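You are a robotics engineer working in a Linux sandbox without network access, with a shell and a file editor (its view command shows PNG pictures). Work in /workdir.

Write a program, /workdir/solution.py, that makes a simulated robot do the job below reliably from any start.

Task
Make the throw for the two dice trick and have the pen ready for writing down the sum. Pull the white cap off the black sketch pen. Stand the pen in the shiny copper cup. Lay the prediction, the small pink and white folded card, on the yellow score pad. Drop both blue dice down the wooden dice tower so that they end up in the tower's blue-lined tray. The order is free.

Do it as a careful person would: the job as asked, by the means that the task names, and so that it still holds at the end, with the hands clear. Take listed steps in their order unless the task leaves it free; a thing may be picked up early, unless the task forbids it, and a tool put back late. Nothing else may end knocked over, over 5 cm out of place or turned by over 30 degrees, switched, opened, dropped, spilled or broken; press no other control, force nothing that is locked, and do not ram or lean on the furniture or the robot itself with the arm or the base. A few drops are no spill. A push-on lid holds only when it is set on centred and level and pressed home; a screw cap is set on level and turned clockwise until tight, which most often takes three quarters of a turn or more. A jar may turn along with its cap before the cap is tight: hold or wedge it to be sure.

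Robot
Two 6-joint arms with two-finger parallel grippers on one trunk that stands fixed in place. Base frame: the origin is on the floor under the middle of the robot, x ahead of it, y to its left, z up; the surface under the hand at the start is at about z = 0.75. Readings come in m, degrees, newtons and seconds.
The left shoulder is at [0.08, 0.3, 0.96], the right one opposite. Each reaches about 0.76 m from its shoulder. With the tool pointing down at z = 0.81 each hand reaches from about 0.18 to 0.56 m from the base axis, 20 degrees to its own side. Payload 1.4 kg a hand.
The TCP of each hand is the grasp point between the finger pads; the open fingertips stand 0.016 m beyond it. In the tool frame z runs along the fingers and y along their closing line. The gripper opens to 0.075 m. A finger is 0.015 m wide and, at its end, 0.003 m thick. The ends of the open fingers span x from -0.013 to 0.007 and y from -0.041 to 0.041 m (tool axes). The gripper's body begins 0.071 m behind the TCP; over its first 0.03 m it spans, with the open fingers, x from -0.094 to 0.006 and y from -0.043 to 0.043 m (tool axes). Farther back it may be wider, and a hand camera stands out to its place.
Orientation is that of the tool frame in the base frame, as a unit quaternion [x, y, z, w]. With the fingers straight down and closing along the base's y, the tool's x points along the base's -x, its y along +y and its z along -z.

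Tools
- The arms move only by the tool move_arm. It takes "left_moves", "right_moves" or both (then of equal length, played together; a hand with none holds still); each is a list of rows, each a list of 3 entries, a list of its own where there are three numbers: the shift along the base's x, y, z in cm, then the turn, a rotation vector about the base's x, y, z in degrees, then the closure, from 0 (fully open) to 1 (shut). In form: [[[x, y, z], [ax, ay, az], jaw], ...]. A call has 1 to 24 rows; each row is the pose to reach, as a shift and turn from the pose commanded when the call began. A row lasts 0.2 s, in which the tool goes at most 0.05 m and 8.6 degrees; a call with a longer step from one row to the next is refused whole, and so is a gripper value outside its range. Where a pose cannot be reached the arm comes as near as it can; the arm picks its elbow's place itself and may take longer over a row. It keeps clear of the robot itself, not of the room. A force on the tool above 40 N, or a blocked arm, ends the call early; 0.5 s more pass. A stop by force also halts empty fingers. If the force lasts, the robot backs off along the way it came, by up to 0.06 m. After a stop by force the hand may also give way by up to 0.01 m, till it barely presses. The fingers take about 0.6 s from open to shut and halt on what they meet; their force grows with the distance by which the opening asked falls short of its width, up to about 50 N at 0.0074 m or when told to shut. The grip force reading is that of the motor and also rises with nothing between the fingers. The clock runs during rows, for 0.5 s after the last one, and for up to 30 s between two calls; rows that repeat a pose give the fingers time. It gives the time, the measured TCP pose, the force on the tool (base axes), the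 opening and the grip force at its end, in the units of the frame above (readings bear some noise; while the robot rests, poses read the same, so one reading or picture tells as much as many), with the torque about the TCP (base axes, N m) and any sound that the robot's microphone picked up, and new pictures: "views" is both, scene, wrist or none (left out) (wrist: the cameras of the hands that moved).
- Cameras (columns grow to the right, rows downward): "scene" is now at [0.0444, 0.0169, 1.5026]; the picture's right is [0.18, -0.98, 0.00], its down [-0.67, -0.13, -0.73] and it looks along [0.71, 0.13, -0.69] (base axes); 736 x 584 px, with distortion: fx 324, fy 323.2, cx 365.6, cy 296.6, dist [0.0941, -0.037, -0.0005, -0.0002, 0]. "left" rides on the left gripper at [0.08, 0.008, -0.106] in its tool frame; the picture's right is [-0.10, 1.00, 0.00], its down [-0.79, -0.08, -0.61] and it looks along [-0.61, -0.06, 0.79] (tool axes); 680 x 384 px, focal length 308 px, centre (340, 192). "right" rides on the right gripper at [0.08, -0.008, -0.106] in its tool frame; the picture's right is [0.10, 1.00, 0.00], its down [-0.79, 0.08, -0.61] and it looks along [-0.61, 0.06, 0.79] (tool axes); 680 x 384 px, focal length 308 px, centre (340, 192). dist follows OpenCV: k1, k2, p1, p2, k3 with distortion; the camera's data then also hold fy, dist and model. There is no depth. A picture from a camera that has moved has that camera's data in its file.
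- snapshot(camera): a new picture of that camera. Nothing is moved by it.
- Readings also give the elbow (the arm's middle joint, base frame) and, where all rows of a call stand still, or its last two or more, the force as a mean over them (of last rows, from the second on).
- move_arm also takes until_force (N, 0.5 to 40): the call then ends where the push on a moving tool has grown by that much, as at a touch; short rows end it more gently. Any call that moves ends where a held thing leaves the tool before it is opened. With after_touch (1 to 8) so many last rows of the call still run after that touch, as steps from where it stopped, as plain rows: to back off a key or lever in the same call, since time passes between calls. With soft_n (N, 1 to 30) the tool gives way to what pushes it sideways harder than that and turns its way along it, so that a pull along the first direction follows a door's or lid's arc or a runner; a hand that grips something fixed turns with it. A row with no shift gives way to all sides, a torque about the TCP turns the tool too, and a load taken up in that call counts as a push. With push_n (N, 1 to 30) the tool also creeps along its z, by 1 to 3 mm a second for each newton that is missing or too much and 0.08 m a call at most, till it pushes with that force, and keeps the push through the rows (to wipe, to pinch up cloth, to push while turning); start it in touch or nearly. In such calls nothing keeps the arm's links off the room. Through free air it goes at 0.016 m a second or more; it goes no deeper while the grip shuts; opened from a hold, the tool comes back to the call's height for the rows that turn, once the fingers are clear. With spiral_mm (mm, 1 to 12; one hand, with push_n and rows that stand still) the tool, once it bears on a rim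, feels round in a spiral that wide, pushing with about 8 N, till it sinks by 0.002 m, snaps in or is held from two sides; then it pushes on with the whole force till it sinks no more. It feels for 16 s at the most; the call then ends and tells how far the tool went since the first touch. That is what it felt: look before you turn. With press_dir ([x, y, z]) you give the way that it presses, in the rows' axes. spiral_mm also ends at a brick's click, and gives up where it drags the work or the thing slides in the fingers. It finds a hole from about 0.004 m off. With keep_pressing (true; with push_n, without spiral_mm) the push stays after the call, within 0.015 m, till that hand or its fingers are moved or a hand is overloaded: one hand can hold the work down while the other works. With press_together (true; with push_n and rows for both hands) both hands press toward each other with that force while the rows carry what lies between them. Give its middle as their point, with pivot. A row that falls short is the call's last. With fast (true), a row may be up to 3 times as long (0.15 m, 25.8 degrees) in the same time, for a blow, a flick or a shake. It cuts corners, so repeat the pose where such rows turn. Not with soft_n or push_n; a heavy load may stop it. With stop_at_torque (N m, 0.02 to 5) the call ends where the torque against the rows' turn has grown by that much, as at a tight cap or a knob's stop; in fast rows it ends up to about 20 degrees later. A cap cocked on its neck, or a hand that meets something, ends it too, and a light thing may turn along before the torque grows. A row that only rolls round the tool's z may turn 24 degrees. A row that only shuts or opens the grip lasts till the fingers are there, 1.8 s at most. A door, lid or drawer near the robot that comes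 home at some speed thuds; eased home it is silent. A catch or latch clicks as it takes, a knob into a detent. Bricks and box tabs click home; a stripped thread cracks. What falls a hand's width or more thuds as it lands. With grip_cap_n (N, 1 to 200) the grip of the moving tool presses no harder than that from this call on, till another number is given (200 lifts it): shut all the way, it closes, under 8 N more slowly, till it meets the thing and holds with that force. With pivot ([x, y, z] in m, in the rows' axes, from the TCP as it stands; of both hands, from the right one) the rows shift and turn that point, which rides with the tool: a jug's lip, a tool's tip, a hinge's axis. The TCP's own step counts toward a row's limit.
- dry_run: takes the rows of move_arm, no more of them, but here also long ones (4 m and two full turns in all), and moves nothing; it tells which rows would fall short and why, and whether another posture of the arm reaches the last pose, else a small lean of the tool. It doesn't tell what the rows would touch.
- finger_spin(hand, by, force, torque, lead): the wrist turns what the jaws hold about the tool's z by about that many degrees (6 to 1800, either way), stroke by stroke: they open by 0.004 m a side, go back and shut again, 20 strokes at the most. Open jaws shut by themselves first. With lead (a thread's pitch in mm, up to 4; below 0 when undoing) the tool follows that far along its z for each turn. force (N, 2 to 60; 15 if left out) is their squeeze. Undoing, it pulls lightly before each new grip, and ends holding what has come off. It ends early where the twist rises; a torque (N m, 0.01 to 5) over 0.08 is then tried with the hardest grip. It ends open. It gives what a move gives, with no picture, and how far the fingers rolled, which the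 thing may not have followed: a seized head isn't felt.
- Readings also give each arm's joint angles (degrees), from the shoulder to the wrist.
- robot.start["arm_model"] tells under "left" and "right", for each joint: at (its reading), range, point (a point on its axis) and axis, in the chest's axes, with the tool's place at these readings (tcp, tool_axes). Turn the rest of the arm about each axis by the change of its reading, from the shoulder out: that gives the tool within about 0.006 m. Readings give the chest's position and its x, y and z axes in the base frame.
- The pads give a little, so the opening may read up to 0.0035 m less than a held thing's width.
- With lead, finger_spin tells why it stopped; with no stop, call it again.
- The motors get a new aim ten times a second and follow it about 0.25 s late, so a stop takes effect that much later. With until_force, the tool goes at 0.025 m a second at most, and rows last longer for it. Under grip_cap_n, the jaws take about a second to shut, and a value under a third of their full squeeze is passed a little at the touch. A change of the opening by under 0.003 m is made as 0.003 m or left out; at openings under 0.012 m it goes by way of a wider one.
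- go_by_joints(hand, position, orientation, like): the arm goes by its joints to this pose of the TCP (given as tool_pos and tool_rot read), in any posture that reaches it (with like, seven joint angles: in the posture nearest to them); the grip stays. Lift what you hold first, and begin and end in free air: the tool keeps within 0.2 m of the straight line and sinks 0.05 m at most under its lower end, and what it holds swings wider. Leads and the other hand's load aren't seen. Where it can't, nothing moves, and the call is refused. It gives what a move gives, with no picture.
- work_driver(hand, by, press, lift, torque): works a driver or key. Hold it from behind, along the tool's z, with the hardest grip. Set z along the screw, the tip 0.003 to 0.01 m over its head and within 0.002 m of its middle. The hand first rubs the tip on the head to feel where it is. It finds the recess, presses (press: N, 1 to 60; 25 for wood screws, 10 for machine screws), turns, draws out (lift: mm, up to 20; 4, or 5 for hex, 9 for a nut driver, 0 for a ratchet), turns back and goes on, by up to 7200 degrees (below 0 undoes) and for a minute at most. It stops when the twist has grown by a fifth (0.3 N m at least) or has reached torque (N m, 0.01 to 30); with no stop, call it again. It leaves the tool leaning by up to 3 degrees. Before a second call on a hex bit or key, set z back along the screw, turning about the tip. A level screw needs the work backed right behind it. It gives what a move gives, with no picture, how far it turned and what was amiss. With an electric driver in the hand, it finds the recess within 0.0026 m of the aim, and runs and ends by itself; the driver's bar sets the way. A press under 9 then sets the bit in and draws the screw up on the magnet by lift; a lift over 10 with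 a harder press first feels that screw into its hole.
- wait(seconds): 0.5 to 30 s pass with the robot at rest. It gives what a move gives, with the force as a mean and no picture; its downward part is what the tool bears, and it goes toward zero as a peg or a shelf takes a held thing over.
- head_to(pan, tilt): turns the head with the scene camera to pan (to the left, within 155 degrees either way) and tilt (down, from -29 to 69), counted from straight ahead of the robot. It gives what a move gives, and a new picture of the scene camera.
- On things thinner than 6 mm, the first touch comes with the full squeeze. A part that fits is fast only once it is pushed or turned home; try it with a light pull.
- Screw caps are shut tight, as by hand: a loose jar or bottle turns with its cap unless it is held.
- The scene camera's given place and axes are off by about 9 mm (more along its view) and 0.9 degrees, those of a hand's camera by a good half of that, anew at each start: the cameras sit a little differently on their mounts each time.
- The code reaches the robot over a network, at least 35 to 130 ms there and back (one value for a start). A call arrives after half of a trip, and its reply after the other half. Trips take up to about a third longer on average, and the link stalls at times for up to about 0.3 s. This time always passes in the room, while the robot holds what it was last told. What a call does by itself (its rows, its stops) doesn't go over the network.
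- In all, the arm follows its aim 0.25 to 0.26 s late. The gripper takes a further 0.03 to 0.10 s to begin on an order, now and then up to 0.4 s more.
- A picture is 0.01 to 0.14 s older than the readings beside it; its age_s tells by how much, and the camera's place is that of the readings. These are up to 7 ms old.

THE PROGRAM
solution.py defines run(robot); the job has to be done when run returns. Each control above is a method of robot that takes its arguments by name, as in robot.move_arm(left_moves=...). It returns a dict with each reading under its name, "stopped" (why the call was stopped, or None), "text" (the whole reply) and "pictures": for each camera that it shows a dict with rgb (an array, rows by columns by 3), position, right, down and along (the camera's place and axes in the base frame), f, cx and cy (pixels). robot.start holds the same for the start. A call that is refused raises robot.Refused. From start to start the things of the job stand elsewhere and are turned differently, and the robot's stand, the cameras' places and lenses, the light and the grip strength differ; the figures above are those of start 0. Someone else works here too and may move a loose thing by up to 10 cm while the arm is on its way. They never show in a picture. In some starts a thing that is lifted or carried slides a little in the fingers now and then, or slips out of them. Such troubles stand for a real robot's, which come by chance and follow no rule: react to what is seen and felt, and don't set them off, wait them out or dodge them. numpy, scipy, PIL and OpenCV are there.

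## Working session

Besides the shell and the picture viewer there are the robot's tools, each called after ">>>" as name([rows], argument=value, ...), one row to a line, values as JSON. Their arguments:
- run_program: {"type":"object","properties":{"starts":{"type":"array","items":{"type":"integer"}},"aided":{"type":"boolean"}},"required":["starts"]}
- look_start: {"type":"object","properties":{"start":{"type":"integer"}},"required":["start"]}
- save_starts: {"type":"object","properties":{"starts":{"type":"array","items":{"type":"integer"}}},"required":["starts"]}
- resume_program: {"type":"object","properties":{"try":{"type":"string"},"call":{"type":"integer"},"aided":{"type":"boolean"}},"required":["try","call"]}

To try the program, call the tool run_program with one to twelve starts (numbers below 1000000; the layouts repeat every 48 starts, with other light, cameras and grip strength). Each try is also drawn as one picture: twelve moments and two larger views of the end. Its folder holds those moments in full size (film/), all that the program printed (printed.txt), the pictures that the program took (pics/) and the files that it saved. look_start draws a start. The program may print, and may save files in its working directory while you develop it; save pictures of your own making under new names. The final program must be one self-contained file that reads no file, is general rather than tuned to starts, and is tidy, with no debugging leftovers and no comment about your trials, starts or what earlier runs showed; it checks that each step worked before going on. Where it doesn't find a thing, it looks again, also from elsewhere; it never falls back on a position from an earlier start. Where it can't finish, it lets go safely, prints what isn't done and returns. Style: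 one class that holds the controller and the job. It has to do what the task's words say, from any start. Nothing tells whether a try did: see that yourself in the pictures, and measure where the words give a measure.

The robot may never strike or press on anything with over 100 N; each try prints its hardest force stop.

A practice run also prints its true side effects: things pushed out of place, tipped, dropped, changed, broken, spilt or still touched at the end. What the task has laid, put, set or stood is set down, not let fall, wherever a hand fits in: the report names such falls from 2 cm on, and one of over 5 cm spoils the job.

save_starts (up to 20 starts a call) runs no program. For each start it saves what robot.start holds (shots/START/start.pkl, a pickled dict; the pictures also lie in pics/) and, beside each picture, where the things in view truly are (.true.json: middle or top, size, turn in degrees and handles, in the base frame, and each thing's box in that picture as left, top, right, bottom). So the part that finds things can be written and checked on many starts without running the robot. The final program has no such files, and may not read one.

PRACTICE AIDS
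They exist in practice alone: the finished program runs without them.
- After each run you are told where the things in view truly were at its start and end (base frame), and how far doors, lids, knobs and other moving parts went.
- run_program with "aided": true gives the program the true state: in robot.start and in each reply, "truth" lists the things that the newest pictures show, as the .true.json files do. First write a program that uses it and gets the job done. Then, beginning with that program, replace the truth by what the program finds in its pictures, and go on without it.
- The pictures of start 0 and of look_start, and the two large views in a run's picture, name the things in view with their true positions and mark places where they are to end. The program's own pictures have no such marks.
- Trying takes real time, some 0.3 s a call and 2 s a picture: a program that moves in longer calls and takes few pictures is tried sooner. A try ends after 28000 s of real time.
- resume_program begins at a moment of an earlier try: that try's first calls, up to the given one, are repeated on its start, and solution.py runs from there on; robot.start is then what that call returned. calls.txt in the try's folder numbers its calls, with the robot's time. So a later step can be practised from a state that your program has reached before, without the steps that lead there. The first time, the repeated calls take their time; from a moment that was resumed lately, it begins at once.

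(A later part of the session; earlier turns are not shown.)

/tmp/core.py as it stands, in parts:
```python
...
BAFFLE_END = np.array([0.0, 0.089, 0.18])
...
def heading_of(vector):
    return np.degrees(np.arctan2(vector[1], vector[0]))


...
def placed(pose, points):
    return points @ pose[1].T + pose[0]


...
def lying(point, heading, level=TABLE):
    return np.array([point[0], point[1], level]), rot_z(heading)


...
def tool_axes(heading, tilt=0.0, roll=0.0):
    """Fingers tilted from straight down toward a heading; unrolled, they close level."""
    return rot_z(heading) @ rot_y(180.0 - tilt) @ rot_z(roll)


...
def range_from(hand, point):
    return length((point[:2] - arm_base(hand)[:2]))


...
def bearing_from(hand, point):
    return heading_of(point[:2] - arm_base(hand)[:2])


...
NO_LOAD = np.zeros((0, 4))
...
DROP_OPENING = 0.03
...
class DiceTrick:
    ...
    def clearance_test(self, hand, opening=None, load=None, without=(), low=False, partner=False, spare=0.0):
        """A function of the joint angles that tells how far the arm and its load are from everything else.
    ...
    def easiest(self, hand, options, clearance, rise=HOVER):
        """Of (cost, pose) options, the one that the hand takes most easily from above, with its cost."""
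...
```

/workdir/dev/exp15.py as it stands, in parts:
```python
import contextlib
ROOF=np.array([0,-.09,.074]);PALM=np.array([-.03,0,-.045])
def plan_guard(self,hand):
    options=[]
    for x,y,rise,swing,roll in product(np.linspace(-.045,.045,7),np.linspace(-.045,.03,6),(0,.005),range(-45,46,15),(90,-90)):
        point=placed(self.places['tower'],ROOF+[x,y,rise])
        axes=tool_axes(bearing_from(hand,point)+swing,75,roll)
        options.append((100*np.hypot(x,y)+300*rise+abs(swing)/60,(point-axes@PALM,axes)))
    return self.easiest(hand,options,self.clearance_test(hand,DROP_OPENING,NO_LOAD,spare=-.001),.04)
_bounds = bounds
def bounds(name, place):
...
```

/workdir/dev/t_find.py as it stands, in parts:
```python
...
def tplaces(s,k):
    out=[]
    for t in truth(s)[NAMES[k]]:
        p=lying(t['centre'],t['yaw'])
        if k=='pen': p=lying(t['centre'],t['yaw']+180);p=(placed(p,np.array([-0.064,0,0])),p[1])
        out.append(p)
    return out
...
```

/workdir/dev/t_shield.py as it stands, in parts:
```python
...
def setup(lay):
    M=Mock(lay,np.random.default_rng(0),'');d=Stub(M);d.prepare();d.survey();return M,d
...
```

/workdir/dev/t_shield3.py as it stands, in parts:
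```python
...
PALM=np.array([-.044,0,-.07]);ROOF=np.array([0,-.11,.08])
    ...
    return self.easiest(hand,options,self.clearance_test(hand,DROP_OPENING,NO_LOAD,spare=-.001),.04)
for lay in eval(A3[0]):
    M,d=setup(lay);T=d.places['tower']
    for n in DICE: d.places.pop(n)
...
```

>>> run_program(starts=[99,153,106,112,115,110], aided=true)

```text
start 99: the program ran to its end; ended at 654 s after 264 calls; force stops 0; side effects: none; picture: runs/036_start99/film.png
truly, at the start (base frame, m): black sketch pen middle [0.395, 0.094, 0.755], turned -85.0 degrees; folded card middle [0.53, 0.216, 0.75], turned -170.0 degrees; score pad middle [0.664, 0.194, 0.754], turned 114.0 degrees; blue die middle [0.427, -0.042, 0.759], turned -93.0 degrees; dice tower middle [0.546, -0.247, 0.865], turned -133.0 degrees; blue die middle [0.56, 0.069, 0.759], turned -114.0 degrees; conjuring cup middle [0.444, 0.274, 0.79], turned -100.0 degrees; folded card leaf middle [0.529, 0.223, 0.764], turned to 0.3 degrees (shut -50.0, open 120.0); pen cap middle [0.39, 0.151, 0.755], turned -85.0 degrees; dice drawer middle [0.479, 0.55, 0.643], slid to 0.0 (shut 0.0, open 0.3); paper drawer middle [0.479, -0.55, 0.643], slid to 0.0 (shut 0.0, open 0.3); white die middle [0.585, 0.645, 0.758], turned -40.0 degrees
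truly, at the end (base frame, m): dice tower middle [0.544, -0.248, 0.865], turned -133.0 degrees
truly, parts that move: folded card leaf turns from -50 (shut) to 120 (open) degrees: 0.3 at the start, 0.3 to 0.3 on the way, 0.3 at the end; dice drawer slides from 0 (shut) to 300 (open) mm: 0 at the start, 0 to 0 on the way, 0 at the end; paper drawer slides from 0 (shut) to 300 (open) mm: 0 at the start, 0 to 0 on the way, 0 at the end; card box tongue turns from 0 (shut) to 95 (open) degrees: -7 at the start, -7 to -7 on the way, -7 at the end; card box flap turns from 0 (shut) to 90 (open) degrees: 37 at the start, 37 to 37 on the way, 37 at the end; card box right tab turns from 90 (shut) to 95 (open) degrees: 80 at the start, 80 to 80 on the way, 80 at the end
18 drops

start 153: the program ran to its end; ended at 1503 s after 587 calls; force stops 0; side effects: none; picture: runs/036_start153/film.png
truly, at the start (base frame, m): black sketch pen middle [0.345, 0.144, 0.755], turned -85.0 degrees; folded card middle [0.457, 0.293, 0.75], turned -50.0 degrees; score pad middle [0.654, 0.107, 0.754], turned 137.0 degrees; blue die middle [0.459, 0.159, 0.759], turned 101.0 degrees; dice tower middle [0.503, -0.29, 0.865], turned -136.0 degrees; blue die middle [0.502, 0.05, 0.759], turned -105.0 degrees; folded card leaf middle [0.452, 0.289, 0.764], turned to 0.3 degrees (shut -50.0, open 120.0); conjuring cup middle [0.301, 0.359, 0.79], turned 77.0 degrees; pen cap middle [0.34, 0.201, 0.755], turned -85.0 degrees; paper drawer middle [0.429, -0.5, 0.643], slid to 0.0 (shut 0.0, open 0.3)
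truly, at the end (base frame, m): dice tower middle [0.501, -0.291, 0.865], turned -136.0 degrees; dice cage middle [0.81, -0.694, 0.901], turned to 0.0 degrees (shut 0.0, open 180.0)
truly, parts that move: folded card leaf turns from -50 (shut) to 120 (open) degrees: 0.3 at the start, 0.3 to 0.3 on the way, 0.3 at the end; paper drawer slides from 0 (shut) to 300 (open) mm: 0 at the start, 0 to 0 on the way, 0 at the end; dice drawer slides from 0 (shut) to 300 (open) mm: 0 at the start, 0 to 0 on the way, 0 at the end; card box tongue turns from 0 (shut) to 95 (open) degrees: -7 at the start, -7 to -7 on the way, -7 at the end; card box flap turns from 0 (shut) to 90 (open) degrees: 37 at the start, 37 to 37 on the way, 37 at the end; card box right tab turns from 90 (shut) to 95 (open) degrees: 80 at the start, 80 to 80 on the way, 80 at the end; dice cage turns from 0 (shut) to 180 (open) degrees: 0 at the start, 0 to 0 on the way, 0 at the end; number nine tile turns from 0 (shut) to 118 (open) degrees: -0 at the start, -0 to -0 on the way, -0 at the end
45 drops

start 106: the program ran to its end; ended at 650 s after 273 calls; force stops 0; side effects: none; picture: runs/036_start106/film.png
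truly, at the start (base frame, m): black sketch pen middle [0.345, 0.094, 0.755], turned -85.0 degrees; folded card middle [0.496, 0.291, 0.75], turned -71.0 degrees; score pad middle [0.538, 0.067, 0.754], turned -72.0 degrees; blue die middle [0.398, -0.063, 0.759], turned -93.0 degrees; dice tower middle [0.513, -0.266, 0.865], turned -128.0 degrees; blue die middle [0.657, 0.02, 0.759], turned 118.0 degrees; conjuring cup middle [0.304, 0.322, 0.79], turned 8.0 degrees; folded card leaf middle [0.489, 0.289, 0.764], turned to 0.3 degrees (shut -50.0, open 120.0); pen cap middle [0.34, 0.151, 0.755], turned -85.0 degrees; dice drawer middle [0.429, 0.55, 0.643], slid to 0.0 (shut 0.0, open 0.3); paper drawer middle [0.429, -0.55, 0.643], slid to 0.0 (shut 0.0, open 0.3); white die middle [0.535, 0.645, 0.758], turned -40.0 degrees; card box tongue middle [0.794, -0.236, 0.769], turned to -7.0 degrees (shut 0.0, open 95.0); card box flap middle [0.793, -0.235, 0.758], turned to 37.0 degrees (shut 0.0, open 90.0); card box middle [0.824, -0.277, 0.76], turned -144.0 degrees
truly, at the end (base frame, m): blue die middle [0.535, -0.279, 0.765], turned 145.0 degrees; dice tower middle [0.515, -0.262, 0.865], turned -130.0 degrees; blue die middle [0.533, -0.228, 0.765], turned 27.0 degrees; card box right tab middle [0.774, -0.256, 0.76], turned to 80.0 degrees (shut 90.0, open 95.0); card box tongue middle [0.794, -0.236, 0.769], turned to -7.0 degrees (shut 0.0, open 95.0); card box flap middle [0.793, -0.235, 0.758], turned to 37.0 degrees (shut 0.0, open 90.0); card box middle [0.824, -0.277, 0.76], turned -144.0 degrees; playing card middle [0.806, 0.016, 0.77], turned -83.0 degrees; playing card middle [0.807, 0.016, 0.771], turned -83.0 degrees; playing card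 middle [0.806, 0.016, 0.769], turned -83.0 degrees; playing card middle [0.806, 0.016, 0.765], turned -83.0 degrees; playing card middle [0.807, 0.016, 0.771], turned -83.0 degrees; playing card middle [0.806, 0.016, 0.768], turned -83.0 degrees; playing card middle [0.806, 0.016, 0.766], turned -83.0 degrees; playing card middle [0.806, 0.017, 0.764], turned -83.0 degrees; playing card middle [0.806, 0.016, 0.766], turned -83.0 degrees
truly, parts that move: folded card leaf turns from -50 (shut) to 120 (open) degrees: 0.3 at the start, 0.3 to 0.3 on the way, 0.3 at the end; dice drawer slides from 0 (shut) to 300 (open) mm: 0 at the start, 0 to 0 on the way, 0 at the end; paper drawer slides from 0 (shut) to 300 (open) mm: 0 at the start, 0 to 0 on the way, 0 at the end; card box tongue turns from 0 (shut) to 95 (open) degrees: -7 at the start, -7 to -7 on the way, -7 at the end; card box flap turns from 0 (shut) to 90 (open) degrees: 37 at the start, 37 to 37 on the way, 37 at the end; number nine tile turns from 0 (shut) to 118 (open) degrees: -0 at the start, -0 to -0 on the way, -0 at the end; number eight tile turns from 0 (shut) to 118 (open) degrees: -0 at the start, -0 to -0 on the way, -0 at the end; card box right tab turns from 90 (shut) to 95 (open) degrees: 80 at the start, 80 to 80 on the way, 80 at the end
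15 drops

start 112: the program ran to its end; ended at 1132 s after 482 calls; force stops 0; side effects: none; picture: runs/036_start112/film.png
truly, at the start (base frame, m): black sketch pen middle [0.395, 0.144, 0.755], turned -85.0 degrees; copper cup top [0.537, 0.302, 0.754], turned -3.0 degrees; folded card middle [0.526, 0.384, 0.75], turned 64.0 degrees; score pad middle [0.674, 0.137, 0.754], turned -178.0 degrees; blue die middle [0.528, 0.068, 0.759], turned -163.0 degrees; dice tower middle [0.562, -0.244, 0.865], turned -178.0 degrees; blue die middle [0.684, -0.015, 0.759], turned 100.0 degrees; pen cap middle [0.39, 0.201, 0.755], turned -85.0 degrees; conjuring cup middle [0.537, 0.302, 0.79], turned -3.0 degrees; paper drawer middle [0.479, -0.5, 0.643], slid to 0.0 (shut 0.0, open 0.3)
truly, at the end (base frame, m): copper cup top [0.537, 0.302, 0.754], turned -3.0 degrees; folded card middle [0.526, 0.384, 0.75], turned 64.0 degrees; score pad middle [0.674, 0.137, 0.754], turned -178.0 degrees; blue die middle [0.565, -0.132, 0.765], turned 41.0 degrees; dice tower middle [0.561, -0.243, 0.865], turned -177.0 degrees; blue die middle [0.593, -0.125, 0.765], turned -73.0 degrees; card box right tab middle [0.824, -0.206, 0.76], turned to 80.0 degrees (shut 90.0, open 95.0); card box tongue middle [0.844, -0.186, 0.769], turned to -7.0 degrees (shut 0.0, open 95.0); card box flap middle [0.843, -0.185, 0.758], turned to 37.0 degrees (shut 0.0, open 90.0); card box middle [0.874, -0.227, 0.76], turned -144.0 degrees; dice tray middle [0.395, 0.785, 0.769], turned -88.0 degrees
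truly, parts that move: paper drawer slides from 0 (shut) to 300 (open) mm: 0 at the start, 0 to 0 on the way, 0 at the end; folded card leaf turns from -50 (shut) to 120 (open) degrees: 0.3 at the start, 0.3 to 0.3 on the way, 0.3 at the end; dice drawer slides from 0 (shut) to 300 (open) mm: 0 at the start, 0 to 0 on the way, 0 at the end; card box tongue turns from 0 (shut) to 95 (open) degrees: -7 at the start, -7 to -7 on the way, -7 at the end; card box flap turns from 0 (shut) to 90 (open) degrees: 37 at the start, 37 to 37 on the way, 37 at the end; number nine tile turns from 0 (shut) to 118 (open) degrees: -0 at the start, -0 to -0 on the way, -0 at the end; card box right tab turns from 90 (shut) to 95 (open) degrees: 80 at the start, 80 to 80 on the way, 80 at the end
29 drops

start 115: the program ran to its end; ended at 1421 s after 564 calls; force stops 0; side effects: none; picture: runs/036_start115/film.png
truly, at the start (base frame, m): black sketch pen middle [0.345, 0.144, 0.755], turned -85.0 degrees; copper cup top [0.344, 0.302, 0.754], turned 24.0 degrees; folded card middle [0.414, 0.184, 0.75], turned -135.0 degrees; score pad middle [0.549, 0.27, 0.754], turned 8.0 degrees; blue die middle [0.436, 0.105, 0.759], turned 169.0 degrees; dice tower middle [0.537, -0.219, 0.865], turned -174.0 degrees; blue die middle [0.52, 0.061, 0.759], turned 127.0 degrees; conjuring cup middle [0.344, 0.302, 0.79], turned 24.0 degrees; folded card leaf middle [0.409, 0.189, 0.764], turned to 0.3 degrees (shut -50.0, open 120.0); pen cap middle [0.34, 0.201, 0.755], turned -85.0 degrees; paper drawer middle [0.429, -0.5, 0.643], slid to 0.0 (shut 0.0, open 0.3)
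truly, at the end (base frame, m): dice tower middle [0.535, -0.221, 0.865], turned -173.0 degrees; playing card middle [0.807, 0.066, 0.771], turned -83.0 degrees; playing card middle [0.806, 0.066, 0.77], turned -83.0 degrees; playing card middle [0.807, 0.066, 0.771], turned -83.0 degrees; playing card middle [0.806, 0.066, 0.766], turned -83.0 degrees; playing card middle [0.806, 0.067, 0.765], turned -83.0 degrees; playing card middle [0.806, 0.066, 0.765], turned -83.0 degrees; playing card middle [0.806, 0.066, 0.766], turned -83.0 degrees; playing card middle [0.806, 0.067, 0.763], turned -83.0 degrees; playing card middle [0.806, 0.067, 0.759], turned -83.0 degrees; playing card middle [0.805, 0.067, 0.755], turned -83.0 degrees; playing card middle [0.806, 0.067, 0.754], turned -83.0 degrees
truly, parts that move: folded card leaf turns from -50 (shut) to 120 (open) degrees: 0.3 at the start, 0.3 to 0.3 on the way, 0.3 at the end; paper drawer slides from 0 (shut) to 300 (open) mm: 0 at the start, 0 to 0 on the way, 0 at the end; dice drawer slides from 0 (shut) to 300 (open) mm: 0 at the start, 0 to 0 on the way, 0 at the end; card box tongue turns from 0 (shut) to 95 (open) degrees: -7 at the start, -7 to -7 on the way, -7 at the end; card box flap turns from 0 (shut) to 90 (open) degrees: 37 at the start, 37 to 37 on the way, 37 at the end; card box right tab turns from 90 (shut) to 95 (open) degrees: 80 at the start, 80 to 80 on the way, 80 at the end; number nine tile turns from 0 (shut) to 118 (open) degrees: -0 at the start, -0 to -0 on the way, -0 at the end; number eight tile turns from 0 (shut) to 118 (open) degrees: -0 at the start, -0 to -0 on the way, -0 at the end
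45 drops

start 110: the program ran to its end; ended at 330 s after 128 calls; force stops 0; side effects: none; picture: runs/036_start110/film.png
truly, at the start (base frame, m): black sketch pen middle [0.395, 0.144, 0.755], turned -85.0 degrees; copper cup top [0.397, 0.401, 0.754], turned 20.0 degrees; folded card middle [0.483, 0.341, 0.75], turned 178.0 degrees; score pad middle [0.602, 0.087, 0.754], turned -97.0 degrees; blue die middle [0.47, 0.052, 0.759], turned -29.0 degrees; dice tower middle [0.635, -0.225, 0.865], turned -177.0 degrees; blue die middle [0.549, -0.046, 0.759], turned -157.0 degrees; conjuring cup middle [0.397, 0.401, 0.79], turned 20.0 degrees; folded card leaf middle [0.484, 0.349, 0.764], turned to 0.3 degrees (shut -50.0, open 120.0); pen cap middle [0.39, 0.201, 0.755], turned -85.0 degrees; paper drawer middle [0.479, -0.5, 0.643], slid to 0.0 (shut 0.0, open 0.3); dice drawer middle [0.479, 0.6, 0.643], slid to 0.0 (shut 0.0, open 0.3)
truly, at the end (base frame, m): dice tower middle [0.632, -0.225, 0.865], turned -176.0 degrees; card box tongue middle [0.844, -0.186, 0.769], turned to -7.0 degrees (shut 0.0, open 95.0); card box flap middle [0.843, -0.185, 0.758], turned to 37.0 degrees (shut 0.0, open 90.0); card box middle [0.874, -0.227, 0.76], turned -144.0 degrees
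truly, parts that move: folded card leaf turns from -50 (shut) to 120 (open) degrees: 0.3 at the start, 0.3 to 0.3 on the way, 0.3 at the end; paper drawer slides from 0 (shut) to 300 (open) mm: 0 at the start, 0 to 0 on the way, 0 at the end; dice drawer slides from 0 (shut) to 300 (open) mm: 0 at the start, 0 to 0 on the way, 0 at the end; card box tongue turns from 0 (shut) to 95 (open) degrees: -7 at the start, -7 to -7 on the way, -7 at the end; card box flap turns from 0 (shut) to 90 (open) degrees: 37 at the start, 37 to 37 on the way, 37 at the end; card box right tab turns from 90 (shut) to 95 (open) degrees: 80 at the start, 80 to 80 on the way, 80 at the end; dice cage turns from 0 (shut) to 180 (open) degrees: 0 at the start, 0 to 0 on the way, 0 at the end; number nine tile turns from 0 (shut) to 118 (open) degrees: -0 at the start, -0 to -0 on the way, -0 at the end
7 drops
```

```bash
cd /workdir; python3 - <<'E'
import json,glob,numpy as np,collections
D=[];O=collections.Counter()
for f in sorted(glob.glob('runs/03[56]*/drops.txt')):
    for l in open(f):
        if l.startswith('{'): j=json.loads(l);j['run']=f.split('/')[1];D.append(j)
        else: O[l.strip()[:40]]+=1
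E=np.array([j['end'] for j in D]);out=(np.abs(E[:,0])>56)|(np.abs(E[:,1])>135)
print(len(D),out.sum(),np.histogram(E[~out,1],np.arange(-125,76,25))[0],max(j['push'] for j in D),dict(O))
for j,o in zip(D,out):
    if o or np.abs(np.subtract(j['mid'],j['end'])).max()>5 or j['end'][1]>20 or j['end'][2]>17: print('OUT' if o else '   ',j['run'],j['at'],j['tr'],j['mid'],j['end'],j['old'],j['palm'])
print(sum(len(j['old'])>0 and abs(j['old'][0][0])<56 and abs(j['old'][0][1])<135 for j in D),'with a die in the tray')
E
```

```text
179 4 [31 47 31 38 18  8  2  0] 0 {'lat 0.124': 1, 'Setback: the right hand missed the first': 12, 'drag': 38, 'lat 0.076': 1, 'lat 0.029': 4, 'Setback: the right arm was stopped: stop': 2, 'lat 0.024': 1, 'lat 0.038': 1, 'Setback: the left arm was stopped: stopp': 1}
    035_start51 [3.0, 90.0, 213.0] [[28, 29, 15], [28, 29, 15], [28, 29, 15]] [28.0, 29.0, 15.0] [28.0, 29.0, 15.0] [[33.0, -11.0, 15.0]] [0.0, -90.0, 75.0]
OUT 036_start112 [-0.0, 87.0, 216.0] [[104, -36, 12]] [106.0, -40.0, 9.0] [106.0, -40.0, 9.0] [[-33.0, -113.0, 15.0]] [0.0, -90.0, 75.0]
    036_start115 [1.0, 88.0, 214.0] [[-36, 20, 18]] [-36.0, 20.0, 18.0] [-36.0, 20.0, 18.0] [[67.0, -333.0, 9.0]] [1.0, -90.0, 75.0]
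    036_start115 [1.0, 85.0, 214.0] [[-7, 27, 17]] [-6.0, 28.0, 15.0] [-6.0, 28.0, 15.0] [[-36.0, 20.0, 18.0]] [-0.0, -90.0, 74.0]
OUT 036_start115 [0.0, 86.0, 214.0] [[-130, 10, 13]] [-134.0, 8.0, 9.0] [-134.0, 8.0, 9.0] [[-31.0, -48.0, 15.0]] [0.0, -91.0, 74.0]
OUT 036_start153 [3.0, 88.0, 221.0] [[100, -44, 11]] [98.0, -36.0, 9.0] [98.0, -36.0, 9.0] [[37.0, -11.0, 15.0]] [-0.0, -89.0, 75.0]
OUT 036_start99 [-0.0, 90.0, 217.0] [[150, -169, 19]] [182.0, -170.0, 9.0] [182.0, -170.0, 9.0] [[35.0, -81.0, 15.0]] [1.0, -90.0, 77.0]
    036_start99 [4.0, 88.0, 211.0] [[16, 24, 17]] [14.0, 21.0, 15.0] [14.0, 21.0, 15.0] [[37.0, 19.0, 15.0]] [0.0, -90.0, 75.0]
147 with a die in the tray
```

```bash
cd /workdir; grep -B1 -A1 "left arm was stopped" runs/036*/drops.txt | cut -c1-300; grep -h "right arm was stopped" runs/036*/drops.txt; cd dev; python3 - <<'E'
s=open('t_shield3.py').read()
a=s.index('PALM=');b=s.index('for lay in')
s=s[:a]+'''ROOF=np.array([0,-.09,.074]);PALM=np.array([-.03,0,-.045])
def plan_guard(self,hand):
    options=[]
    for x,y,rise,swing,tilt,roll in product(np.linspace(-.045,.045,7),np.linspace(-.135,.03,12),(-.018,-.009,0,.005),range(-45,46,15),(75,88),(90,-90)):
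        point=placed(self.places['tower'],ROOF+[x,y,rise])
        axes=tool_axes(bearing_from(hand,point)+swing,tilt,roll)
        options.append((100*np.hypot(1.5*x,y)+150*rise+abs(swing)/60+(tilt-75)/10,(point-axes@PALM,axes)))
    return self.easiest(hand,options,self.clearance_test(hand,DROP_OPENING,NO_LOAD,spare=-.001),.04)
'''+s[b:]
s=s.replace("M,d=setup(lay);T=d.places['tower']","""M,d=setup(lay if isinstance(lay,int) else 8)
    if not isinstance(lay,int): d.places['tower']=lying(np.array(lay[:2])/1e3,lay[2])
    T=d.places['tower']""")
open('t_shield3.py','w').write(s)
E
export OMP_NUM_THREADS=1 OPENBLAS_NUM_THREADS=1; python3 t_shield3.py "[1,8,11,13,17,4,14,(662,-318,170)]" > /tmp/l.txt 2>&1 & python3 t_shield3.py "[0,3,15,12,(650,-260,-150),(650,-260,-120),(600,-300,160)]" > /tmp/r.txt 2>&1; wait; cat /tmp/l.txt /tmp/r.txt; python3 - <<'E'
exec(open('/workdir/dev/t_find.py').read().split("if __name__")[0])
for l in range(20):
    T=tplaces(l,'tower')[0];m=placed(T,BAFFLE_END);r=placed(T,np.array([0,-.09,0]));print(l,(T[0][:2]*1e3).round(),round(heading_of(T[1][:,0])),'mouth',round(range_from('left',m),3),'roof',round(range_from('left',r),3))
E
```

```text
runs/036_start99/drops.txt-{"cond": [0, 0, 0, 1], "at": [2.0, 86.0, 208.0], "tr": [[5, 10, 15]], "mid": [5.0, 10.0, 15.0], "end": [5.0, 10.0, 15.0], "old": [[35.0, -96.0, 15.0]], "push": 0, "cost": 2.1, "err": [-0.0, 0.0, -0.0], "F": [-3.7, 3.0, 3.0], "palm": [0.0, -90.0, 74.0]}
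runs/036_start99/drops.txt:Setback: the left arm was stopped: stopped in row 4 (right hand): the held thing left the tool; the commanded pose is now the measured one
runs/036_start99/drops.txt-{"cond": [0, 0, 0, 1], "at": [4.0, 88.0, 211.0], "tr": [[16, 24, 17]], "mid": [14.0, 21.0, 15.0], "end": [14.0, 21.0, 15.0], "old": [[37.0, 19.0, 15.0]], "push": 0, "cost": 2.1, "err": [-1.0, 0.0, 0.0], "F": [-2.2, 4.4, 3.8], "palm": [0.0, -90.0, 75.0]}
Setback: the right arm was stopped: stopped in row 4 (right hand): the held thing left the tool; the commanded pose is now the measured one
Setback: the right arm was stopped: stopped in row 13 (right hand): the held thing left the tool; the commanded pose is now the measured one
1 left none 1.1
8 left drop 2.6 guard 8.8 0.8s [  45. -180.   56.] 143 75 1 [0.98 0.77 0.99 0.38] 0.7
11 left none 0.9
13 left drop 2.5 guard 8.3 0.9s [   0. -195.   56.] 124 75 1 [1.   0.8  0.99 0.2 ] 0.64
17 left none 0.9
4 left drop 1.7 guard 9.6 0.8s [-45. -75.  79.] -15 75 -1 [0.56 0.59 0.53 0.52] 0.54
4 right drop 8.2 guard 2.4 1.4s [ -0. -90.  79.] 7 75 -1 [0.5  0.41 0.23 0.23] 0.31
14 left drop 2.1 guard 4.0 0.8s [  -0. -105.   79.] 141 75 1 [0.62 0.52 0.15 0.06] 0.26
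(662, -318, 170) left drop 2.3 guard 16.8 0.6s [  45. -225.   79.] 157 75 1 [1.   1.   1.   0.98] 0.99
0 left drop 3.3 guard 1.9 1.3s [  0. -90.  79.] 61 75 -1 [0.65 0.55 0.19 0.12] 0.3
3 left drop 1.6 guard 1.9 1.5s [ -0. -90.  79.] 84 75 1 [0.63 0.65 0.28 0.3 ] 0.41
15 left drop 4.7 guard 4.8 1.0s [-15. -75.  79.] -30 75 -1 [0.45 0.48 0.37 0.4 ] 0.42
15 right drop 4.9 guard 1.9 1.6s [ -0. -90.  79.] 23 75 1 [0.71 0.61 0.39 0.3 ] 0.45
12 left drop 1.3 guard 5.0 1.1s [-15. -90.  79.] -3 75 -1 [0.45 0.39 0.26 0.24] 0.31
12 right drop 8.7 guard 2.7 0.6s [  0. -90.  79.] 7 75 -1 [0.5  0.43 0.25 0.24] 0.32
(650, -260, -150) left drop 4.0 guard 5.0 1.3s [  -0. -120.   79.] 109 75 -1 [0.72 0.73 0.59 0.48] 0.59
(650, -260, -120) left drop 4.7 guard 4.4 1.1s [  -0. -105.   79.] 75 75 1 [0.71 0.73 0.42 0.31] 0.48
(600, -300, 160) left drop 2.2 guard 9.4 0.8s [  45. -180.   56.] 148 75 1 [0.99 0.77 0.98 0.42] 0.72
0 [ 635. -199.] -105 mouth 0.842 roof 0.682
1 [ 677. -336.] 23 mouth 0.804 roof 0.971
2 [ 617. -331.] 26 mouth 0.756 roof 0.929
3 [ 546. -247.] -133 mouth 0.82 roof 0.642
4 [ 566. -239.] -38 mouth 0.731 roof 0.758
5 [ 601. -247.] -107 mouth 0.849 roof 0.691
6 [ 602. -287.] 19 mouth 0.718 roof 0.882
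7 [610. -76.] -69 mouth 0.721 roof 0.62
8 [ 672. -285.] -179 mouth 0.911 roof 0.786
9 [ 503. -290.] -136 mouth 0.826 roof 0.649
10 [ 513. -266.] -128 mouth 0.812 roof 0.638
11 [ 543. -385.] 133 mouth 0.855 roof 0.831
12 [ 467. -302.] -60 mouth 0.738 roof 0.726
13 [ 615. -374.] -155 mouth 0.96 roof 0.786
14 [ 635. -225.] -177 mouth 0.844 roof 0.717
15 [629. -72.] -9 mouth 0.648 roof 0.721
16 [ 562. -244.] -178 mouth 0.81 roof 0.675
17 [ 543. -335.] -30 mouth 0.768 roof 0.837
18 [ 609. -184.] -78 mouth 0.788 roof 0.682
19 [ 537. -219.] -174 mouth 0.778 roof 0.635
```

```bash
cd /workdir; wc -l src/*.py; cat src/a_head.py src/b_geom.py
```

```text
   67 src/a_head.py
  210 src/b_geom.py
  192 src/c_vision.py
  279 src/d_things.py
  299 src/e_core.py
  170 src/f_motion.py
  446 src/g_skills.py
    4 src/z_run.py
 1667 total
"""Two dice trick: dice down the tower, card on the pad, pen uncapped and stood in the cup.

The arms and cameras are only roughly calibrated, so every hand picture is matched against the
head camera's picture of the mottled table top. That refines a model of the joint and mount errors,
and all things and poses are then handled in one true frame (metres, degrees).
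"""
from collections import Counter, namedtuple
from contextlib import suppress
from itertools import product

import cv2
import numpy as np
from scipy.optimize import least_squares
from scipy.sparse.csgraph import dijkstra
from scipy.spatial.distance import cdist
from scipy.spatial.transform import Rotation

HANDS = ("left", "right")
SIDE = {"left": 1, "right": -1}
TABLE = 0.75
MOST_STEPS, MOST_SETBACKS = 30, 8
UP = np.array([0.0, 0.0, 1.0])

# The arm: six joints, from the shoulder to the wrist.
UPPER_ARM, FOREARM, WRIST, ELBOW_BEND = 0.264, 0.2522, 0.074, 13.76
WRIST_TO_TCP = np.array([0.044, 0.0, 0.1663])
JOINT_LOW = np.array([-140.0, -84.0, 31.0, -85.0, 6.0, -114.0])
JOINT_HIGH = np.array([140.0, 114.0, 168.0, 85.0, 174.0, 114.0])
JOINT_FRICTION = np.array([0.15, 0.6, 0.4, 0.25, 0.28, 0.28])
JOINT_PLAY = np.array([0.15, 0.12, 0.15, 0.25, 0.25, 0.3])
JOINT_SWEEP = np.radians([0.55, 0.55, 0.45, 0.25, 0.18, 0.11])
PARKED = np.array([-70.0, 4.0, 104.0, 66.0, 90.0, 0.0])
FULL_OPENING = 0.075
FINGERTIP = np.array([(0.006, 0.0, 0.0155), (-0.005, 0.0, 0.015)])
PINCH, PINCH_IN_AIR = np.array([0.001, 0.0, 0.01]), np.array([-0.001, 0.0, 0.006])
SIGHT = np.array([-0.42, 0.0, 0.91])
HOVER = 0.05
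MARGIN = 0.004
TRUNK = [(np.array([0.0, 0.0, 0.8]), np.eye(3), np.array([0.17, 0.45, 0.078]), 0.0),
         (np.array([0.0, 0.0, 1.2]), np.eye(3), 0.4 * UP, 0.08),
         (np.array([0.06, 0.3, 0.91]), np.eye(3), 0.09 * UP, 0.07),
         (np.array([0.06, -0.3, 0.91]), np.eye(3), 0.09 * UP, 0.07)]

# Expected size of the calibration errors. Head: turn and shift of its camera. Each arm: joint
# zeros, sag under torque, play under gravity, turn and shift of its camera.
HEAD_ERROR = [0.6, 0.6, 0.6, 0.005, 0.005, 0.012]
ARM_ERROR = [0.8, 0.8, 0.8, 2.0, 2.0, 3.5, 0.05, 0.08, 0.3, 0.3, 0.15, 0.15,
             0.35, 0.35, 0.35, 0.0035, 0.0035, 0.007]
ERROR_SIZE = np.array(HEAD_ERROR + ARM_ERROR + ARM_ERROR)
ERROR_PART = {"scene": slice(0, 6), "left": slice(6, 24), "right": slice(24, 42)}

# The map of the table top.
MAP_CORNER, MAP_CELL, MAP_SHAPE = np.array([0.16, -0.72]), 0.002, (420, 720)
CLUTTER_HEIGHT = 0.03
SEARCH_SPOTS = [np.array([x, y, TABLE]) for x, y in ((0.42, 0.36), (0.66, 0.36), (0.68, 0.1), (0.42, 0.1),
                                                     (0.42, -0.16), (0.66, -0.16), (0.68, -0.42), (0.42, -0.42))]

# The things. Like a pose of the TCP, a place is a point and axes; its point is level with the underside.
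DIE = 0.018
CUP_RIM, CUP_FOOT, CUP_HEIGHT, CUP_FLOOR = 0.039, 0.022, 0.081, 0.004
PAD_HALF, PAD_BINDING, PAD_HEIGHT = (0.0525, 0.065), 0.018, 0.008
CARD_HALF, LEAF_LENGTH, LEAF_SLOPE = (0.022, 0.0145), 0.029, 60.0
PEN_LENGTH, PEN_RADIUS, BARREL_END = 0.128, 0.004, 0.104
CAP_LENGTH, CAP_RADIUS = 0.034, 0.005
TRAY_HALF, TRAY_HEIGHT, TRAY_FLOOR, TRAY_WALL = (0.056, 0.135), 0.03, 0.008, 0.008
SHAFT_MIDDLE, SHAFT_HALF, SHAFT_HEIGHT = 0.079, 0.048, 0.23
BAFFLE_END = np.array([0.0, 0.089, 0.18])


# ---------------------------------------------------------------------------- geometry

def rot_x(degrees):
    c, s = np.cos(np.radians(degrees)), np.sin(np.radians(degrees))
    return np.array([[1, 0, 0], [0, c, -s], [0, s, c]])


def rot_y(degrees):
    c, s = np.cos(np.radians(degrees)), np.sin(np.radians(degrees))
    return np.array([[c, 0, s], [0, 1, 0], [-s, 0, c]])


def rot_z(degrees):
    c, s = np.cos(np.radians(degrees)), np.sin(np.radians(degrees))
    return np.array([[c, -s, 0], [s, c, 0], [0, 0, 1]])


def rot_vector(vector):
    return cv2.Rodrigues(np.radians(vector))[0]


def turn_between(before, after):
    """Rotation vector, in degrees about the base's axes, from one orientation to another."""
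    return Rotation.from_matrix(after @ before.T).as_rotvec(degrees=True)


def wrap(degrees, period=360.0):
    return (degrees + period / 2) % period - period / 2


def heading_of(vector):
    return np.degrees(np.arctan2(vector[1], vector[0]))


def length(vector):
    return float(np.linalg.norm(vector))


def placed(pose, points):
    return points @ pose[1].T + pose[0]


def chain(outer, inner):
    return placed(outer, inner[0]), outer[1] @ inner[1]


def undo(pose):
    return -pose[0] @ pose[1], pose[1].T


def raised(pose, rise):
    return pose[0] + rise * UP, pose[1]


def drawn_back(pose, stroke):
    """A pose of the TCP shifted level, against the way that the fingers point."""
    return pose[0] - stroke * rot_z(heading_of(pose[1][:, 2]))[:, 0], pose[1]


def lying(point, heading, level=TABLE):
    return np.array([point[0], point[1], level]), rot_z(heading)


def first(option):
    return option[0]


def tool_axes(heading, tilt=0.0, roll=0.0):
    """Fingers tilted from straight down toward a heading; unrolled, they close level."""
    return rot_z(heading) @ rot_y(180.0 - tilt) @ rot_z(roll)


def arm_base(hand):
    return np.array([0.06, 0.3 * SIDE[hand], 0.96])


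def range_from(hand, point):
    return length((point[:2] - arm_base(hand)[:2]))


def nearer_hand(point):
    return min(HANDS, key=lambda hand: range_from(hand, point))


def bearing_from(hand, point):
    return heading_of(point[:2] - arm_base(hand)[:2])


def arm_chain(hand, joints):
    """Shoulder, elbow, the two wrist joints, the axis of the second, the TCP and the tool's axes."""
    side = SIDE[hand]
    swing = rot_z(-side * joints[0])
    shoulder = arm_base(hand) + 0.02 * swing[:, 0]
    elbow = shoulder + UPPER_ARM * swing @ rot_y(joints[1])[:, 2]
    pitch_joint = elbow + FOREARM * swing @ rot_y(joints[1] + joints[2] - ELBOW_BEND)[:, 2]
    pitched = swing @ rot_y(joints[1] + joints[2] + joints[3])
    yaw_joint = pitch_joint + WRIST * pitched[:, 2]
    axes = pitched @ rot_x(-side * (joints[4] - 90.0)) @ rot_z(-side * joints[5])
    return shoulder, elbow, pitch_joint, yaw_joint, -pitched[:, 0], yaw_joint + axes @ WRIST_TO_TCP, axes


def forward(hand, joints):
    return arm_chain(hand, joints)[-2:]


def inverse(hand, position, axes):
    """The joint angles for a pose of the TCP, or None where it is out of reach."""
    side = SIDE[hand]
    wrist = position - axes @ WRIST_TO_TCP - arm_base(hand)
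    swing = heading_of(wrist)
    local = rot_z(-swing) @ axes
    pitch = np.degrees(np.arctan2(local[0, 2], local[2, 2])) % 360
    yaw = -np.degrees(np.arcsin(np.clip(local[1, 2], -1, 1)))
    roll = heading_of((rot_y(pitch) @ rot_x(yaw)).T @ local[:, 0])
    out = np.hypot(wrist[0], wrist[1]) - 0.02 - WRIST * np.sin(np.radians(pitch))
    up = wrist[2] - WRIST * np.cos(np.radians(pitch))
    cosine = (out ** 2 + up ** 2 - UPPER_ARM ** 2 - FOREARM ** 2) / (2 * UPPER_ARM * FOREARM)
    if abs(cosine) > 1:
        return None
    bend = np.arccos(cosine)
    lift = np.degrees(np.arctan2(out, up) - np.arctan2(FOREARM * np.sin(bend), UPPER_ARM + FOREARM * cosine))
    elbow = np.degrees(bend) + ELBOW_BEND
    return np.array([-side * swing, lift, elbow, pitch - lift - elbow, 90.0 - side * yaw, -side * roll])


def solve(hand, position, axes):
    """The joint angles for a pose of the TCP, or None where they would leave their ranges."""
    joints = inverse(hand, position, axes)
    return joints if joints is not None and (JOINT_LOW < joints).all() and (joints < JOINT_HIGH).all() else None


def gravity_torques(hand, joints):
    """Rough torque of the arm's weight on the shoulder, the elbow and the first two wrist joints."""
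    shoulder, elbow, pitch_joint, yaw_joint, yaw_axis, _, axes = arm_chain(hand, joints)
    centres = np.array([(shoulder + elbow) / 2, (elbow + pitch_joint) / 2, (pitch_joint + yaw_joint) / 2,
                        yaw_joint, yaw_joint + 0.06 * axes[:, 2]])
    weights = np.array([14.0, 10.0, 4.5, 4.0, 6.0])
    pitch_axis = rot_z(-SIDE[hand] * joints[0])[:, 1]
    hinges = ((shoulder, pitch_axis, 0), (elbow, pitch_axis, 1), (pitch_joint, pitch_axis, 2),
              (yaw_joint, SIDE[hand] * yaw_axis, 4))
    levers = [(weights[link:] @ (centres[link:] - point), axis) for point, axis, link in hinges]
    return np.array([lever[0] * axis[1] - lever[1] * axis[0] for lever, axis in levers])


def joint_errors(errors, torques):
    """How far the joints truly stand from their readings."""
    offsets = errors[:6].copy()
    offsets[1:5] += (errors[6:10] + [0.04, 0.06, 0.15, 0.15]) * torques
    offsets[3:5] += (errors[10:12] + 0.1) * np.tanh(torques[2:] / 0.05)
    return offsets


def box(low, high):
    return np.array(list(product(*zip(low, high))), float)


def ring(radius, height, count=20):
    angles = np.linspace(0, 2 * np.pi, count, endpoint=False)
    return np.stack([radius * np.cos(angles), radius * np.sin(angles), np.full(count, height)], axis=1)


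def finger_solids(opening):
    """Convex pieces of the fingers and the gripper's body, in the tool frame."""
    tip = [(6, 0, 15.5), (6, 3, 15.5), (-4, 0, 15), (-4, 3, 15)]
    waist = [(6, 0, -10), (6, 7.3, -10), (-29.5, 0, -10)]
    root = [(6, 23.5, -50), (6, 25, -70), (6, 0, -70), (-70, 0, -50), (-94, 0, -60), (-94, 25, -60)]
    solids = [(np.array(piece) / 1000 + [0, opening / 2, 0]) * [1, side, 1]
              for side in (1, -1) for piece in (tip + waist, waist + root)]
    return solids + [box((-0.094, -0.05, -0.09), (0.006, 0.05, -0.064))]


def hand_spheres(opening, mount):
    """Spheres (x, y, z, radius) that cover the hand and its camera, in the tool frame."""
    finger = np.array([(5, 1.5, 14, 2), (-7, 1.5, 13, 3), (2, 3, 0, 4), (0, 5, -15, 6), (-2, 9, -32, 9),
                       (-5, 13, -55, 12), (-17, 3, 0, 4), (-28, 4, -15, 6), (-42, 7, -34, 9),
                       (-62, 10, -52, 11), (-84, 13, -65, 12), (-35, 13, -58, 13)]) / 1000
    finger = finger + [0, opening / 2, 0, 0]
    rail = [(x, y, -0.078, 0.016) for x in (-0.008, -0.044, -0.08) for y in (-0.03, 0.0, 0.03)]
    motors = [(-0.044, 0, -0.11, 0.032), (-0.044, 0, -0.165, 0.034), (-0.08, 0, -0.10, 0.018)]
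    stalk = [(x, 0, -0.116, 0.008) for x in (0.0, 0.025, 0.05, 0.07)]
    camera = mount[0] + box((-0.011, -0.011, -0.023), (0.011, 0.011, -0.001)) @ mount[1]
    return np.vstack([finger, finger * [1, -1, 1, 1], rail, motors, stalk, np.c_[camera, np.full(8, 0.002)]])


def arm_spheres(hand, joints, on_hand):
    """Spheres that cover the arm from the elbow on, in the base frame; those on the hand come first."""
    _, elbow, pitch_joint, yaw_joint, yaw_axis, position, axes = arm_chain(hand, joints)
    links = [(*(yaw_joint + 0.055 * yaw_axis), 0.04), (*pitch_joint, 0.045), (*elbow, 0.055)]
    links += [(*(elbow + share * (pitch_joint - elbow)), 0.042) for share in (0.25, 0.5, 0.75)]
    return np.vstack([np.c_[on_hand[:, :3] @ axes.T + position, on_hand[:, 3]], links])


def arm_solids(hand, joints):
    """Convex solids that cover the arm up to the gripper's body, in the base frame."""
    shoulder, elbow, pitch_joint, yaw_joint, yaw_axis, *pose = arm_chain(hand, joints)
    ball = np.vstack([ring(0.7, -0.7, 8), ring(1, 0, 12), ring(0.7, 0.7, 8), UP, -UP])
    links = ((shoulder, elbow, 0.07), (elbow, pitch_joint, 0.06), (pitch_joint, yaw_joint + 0.055 * yaw_axis, 0.052))
    on_hand = (box((-0.1, -0.045, -0.21), (0.0, 0.045, -0.08)), box((0.0, -0.025, -0.14), (0.105, 0.025, -0.095)))
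    return ([np.vstack([start + radius * ball, end + radius * ball]) for start, end, radius in links] +
            [placed(pose, solid) for solid in on_hand])


def solid_distance(solid, points):
    """Distance of points from a block: centre, axes, half sizes and the radius round its z axis."""
    centre, axes, half, radius = solid
    beyond = np.abs((points - centre) @ axes) - half
    flat = np.linalg.norm(np.maximum(beyond[:, :2], 0), axis=1) + np.minimum(beyond[:, :2].max(axis=1), 0) - radius
    return np.hypot(np.maximum(flat, 0), np.maximum(beyond[:, 2], 0)) + np.minimum(np.maximum(flat, beyond[:, 2]), 0)
```

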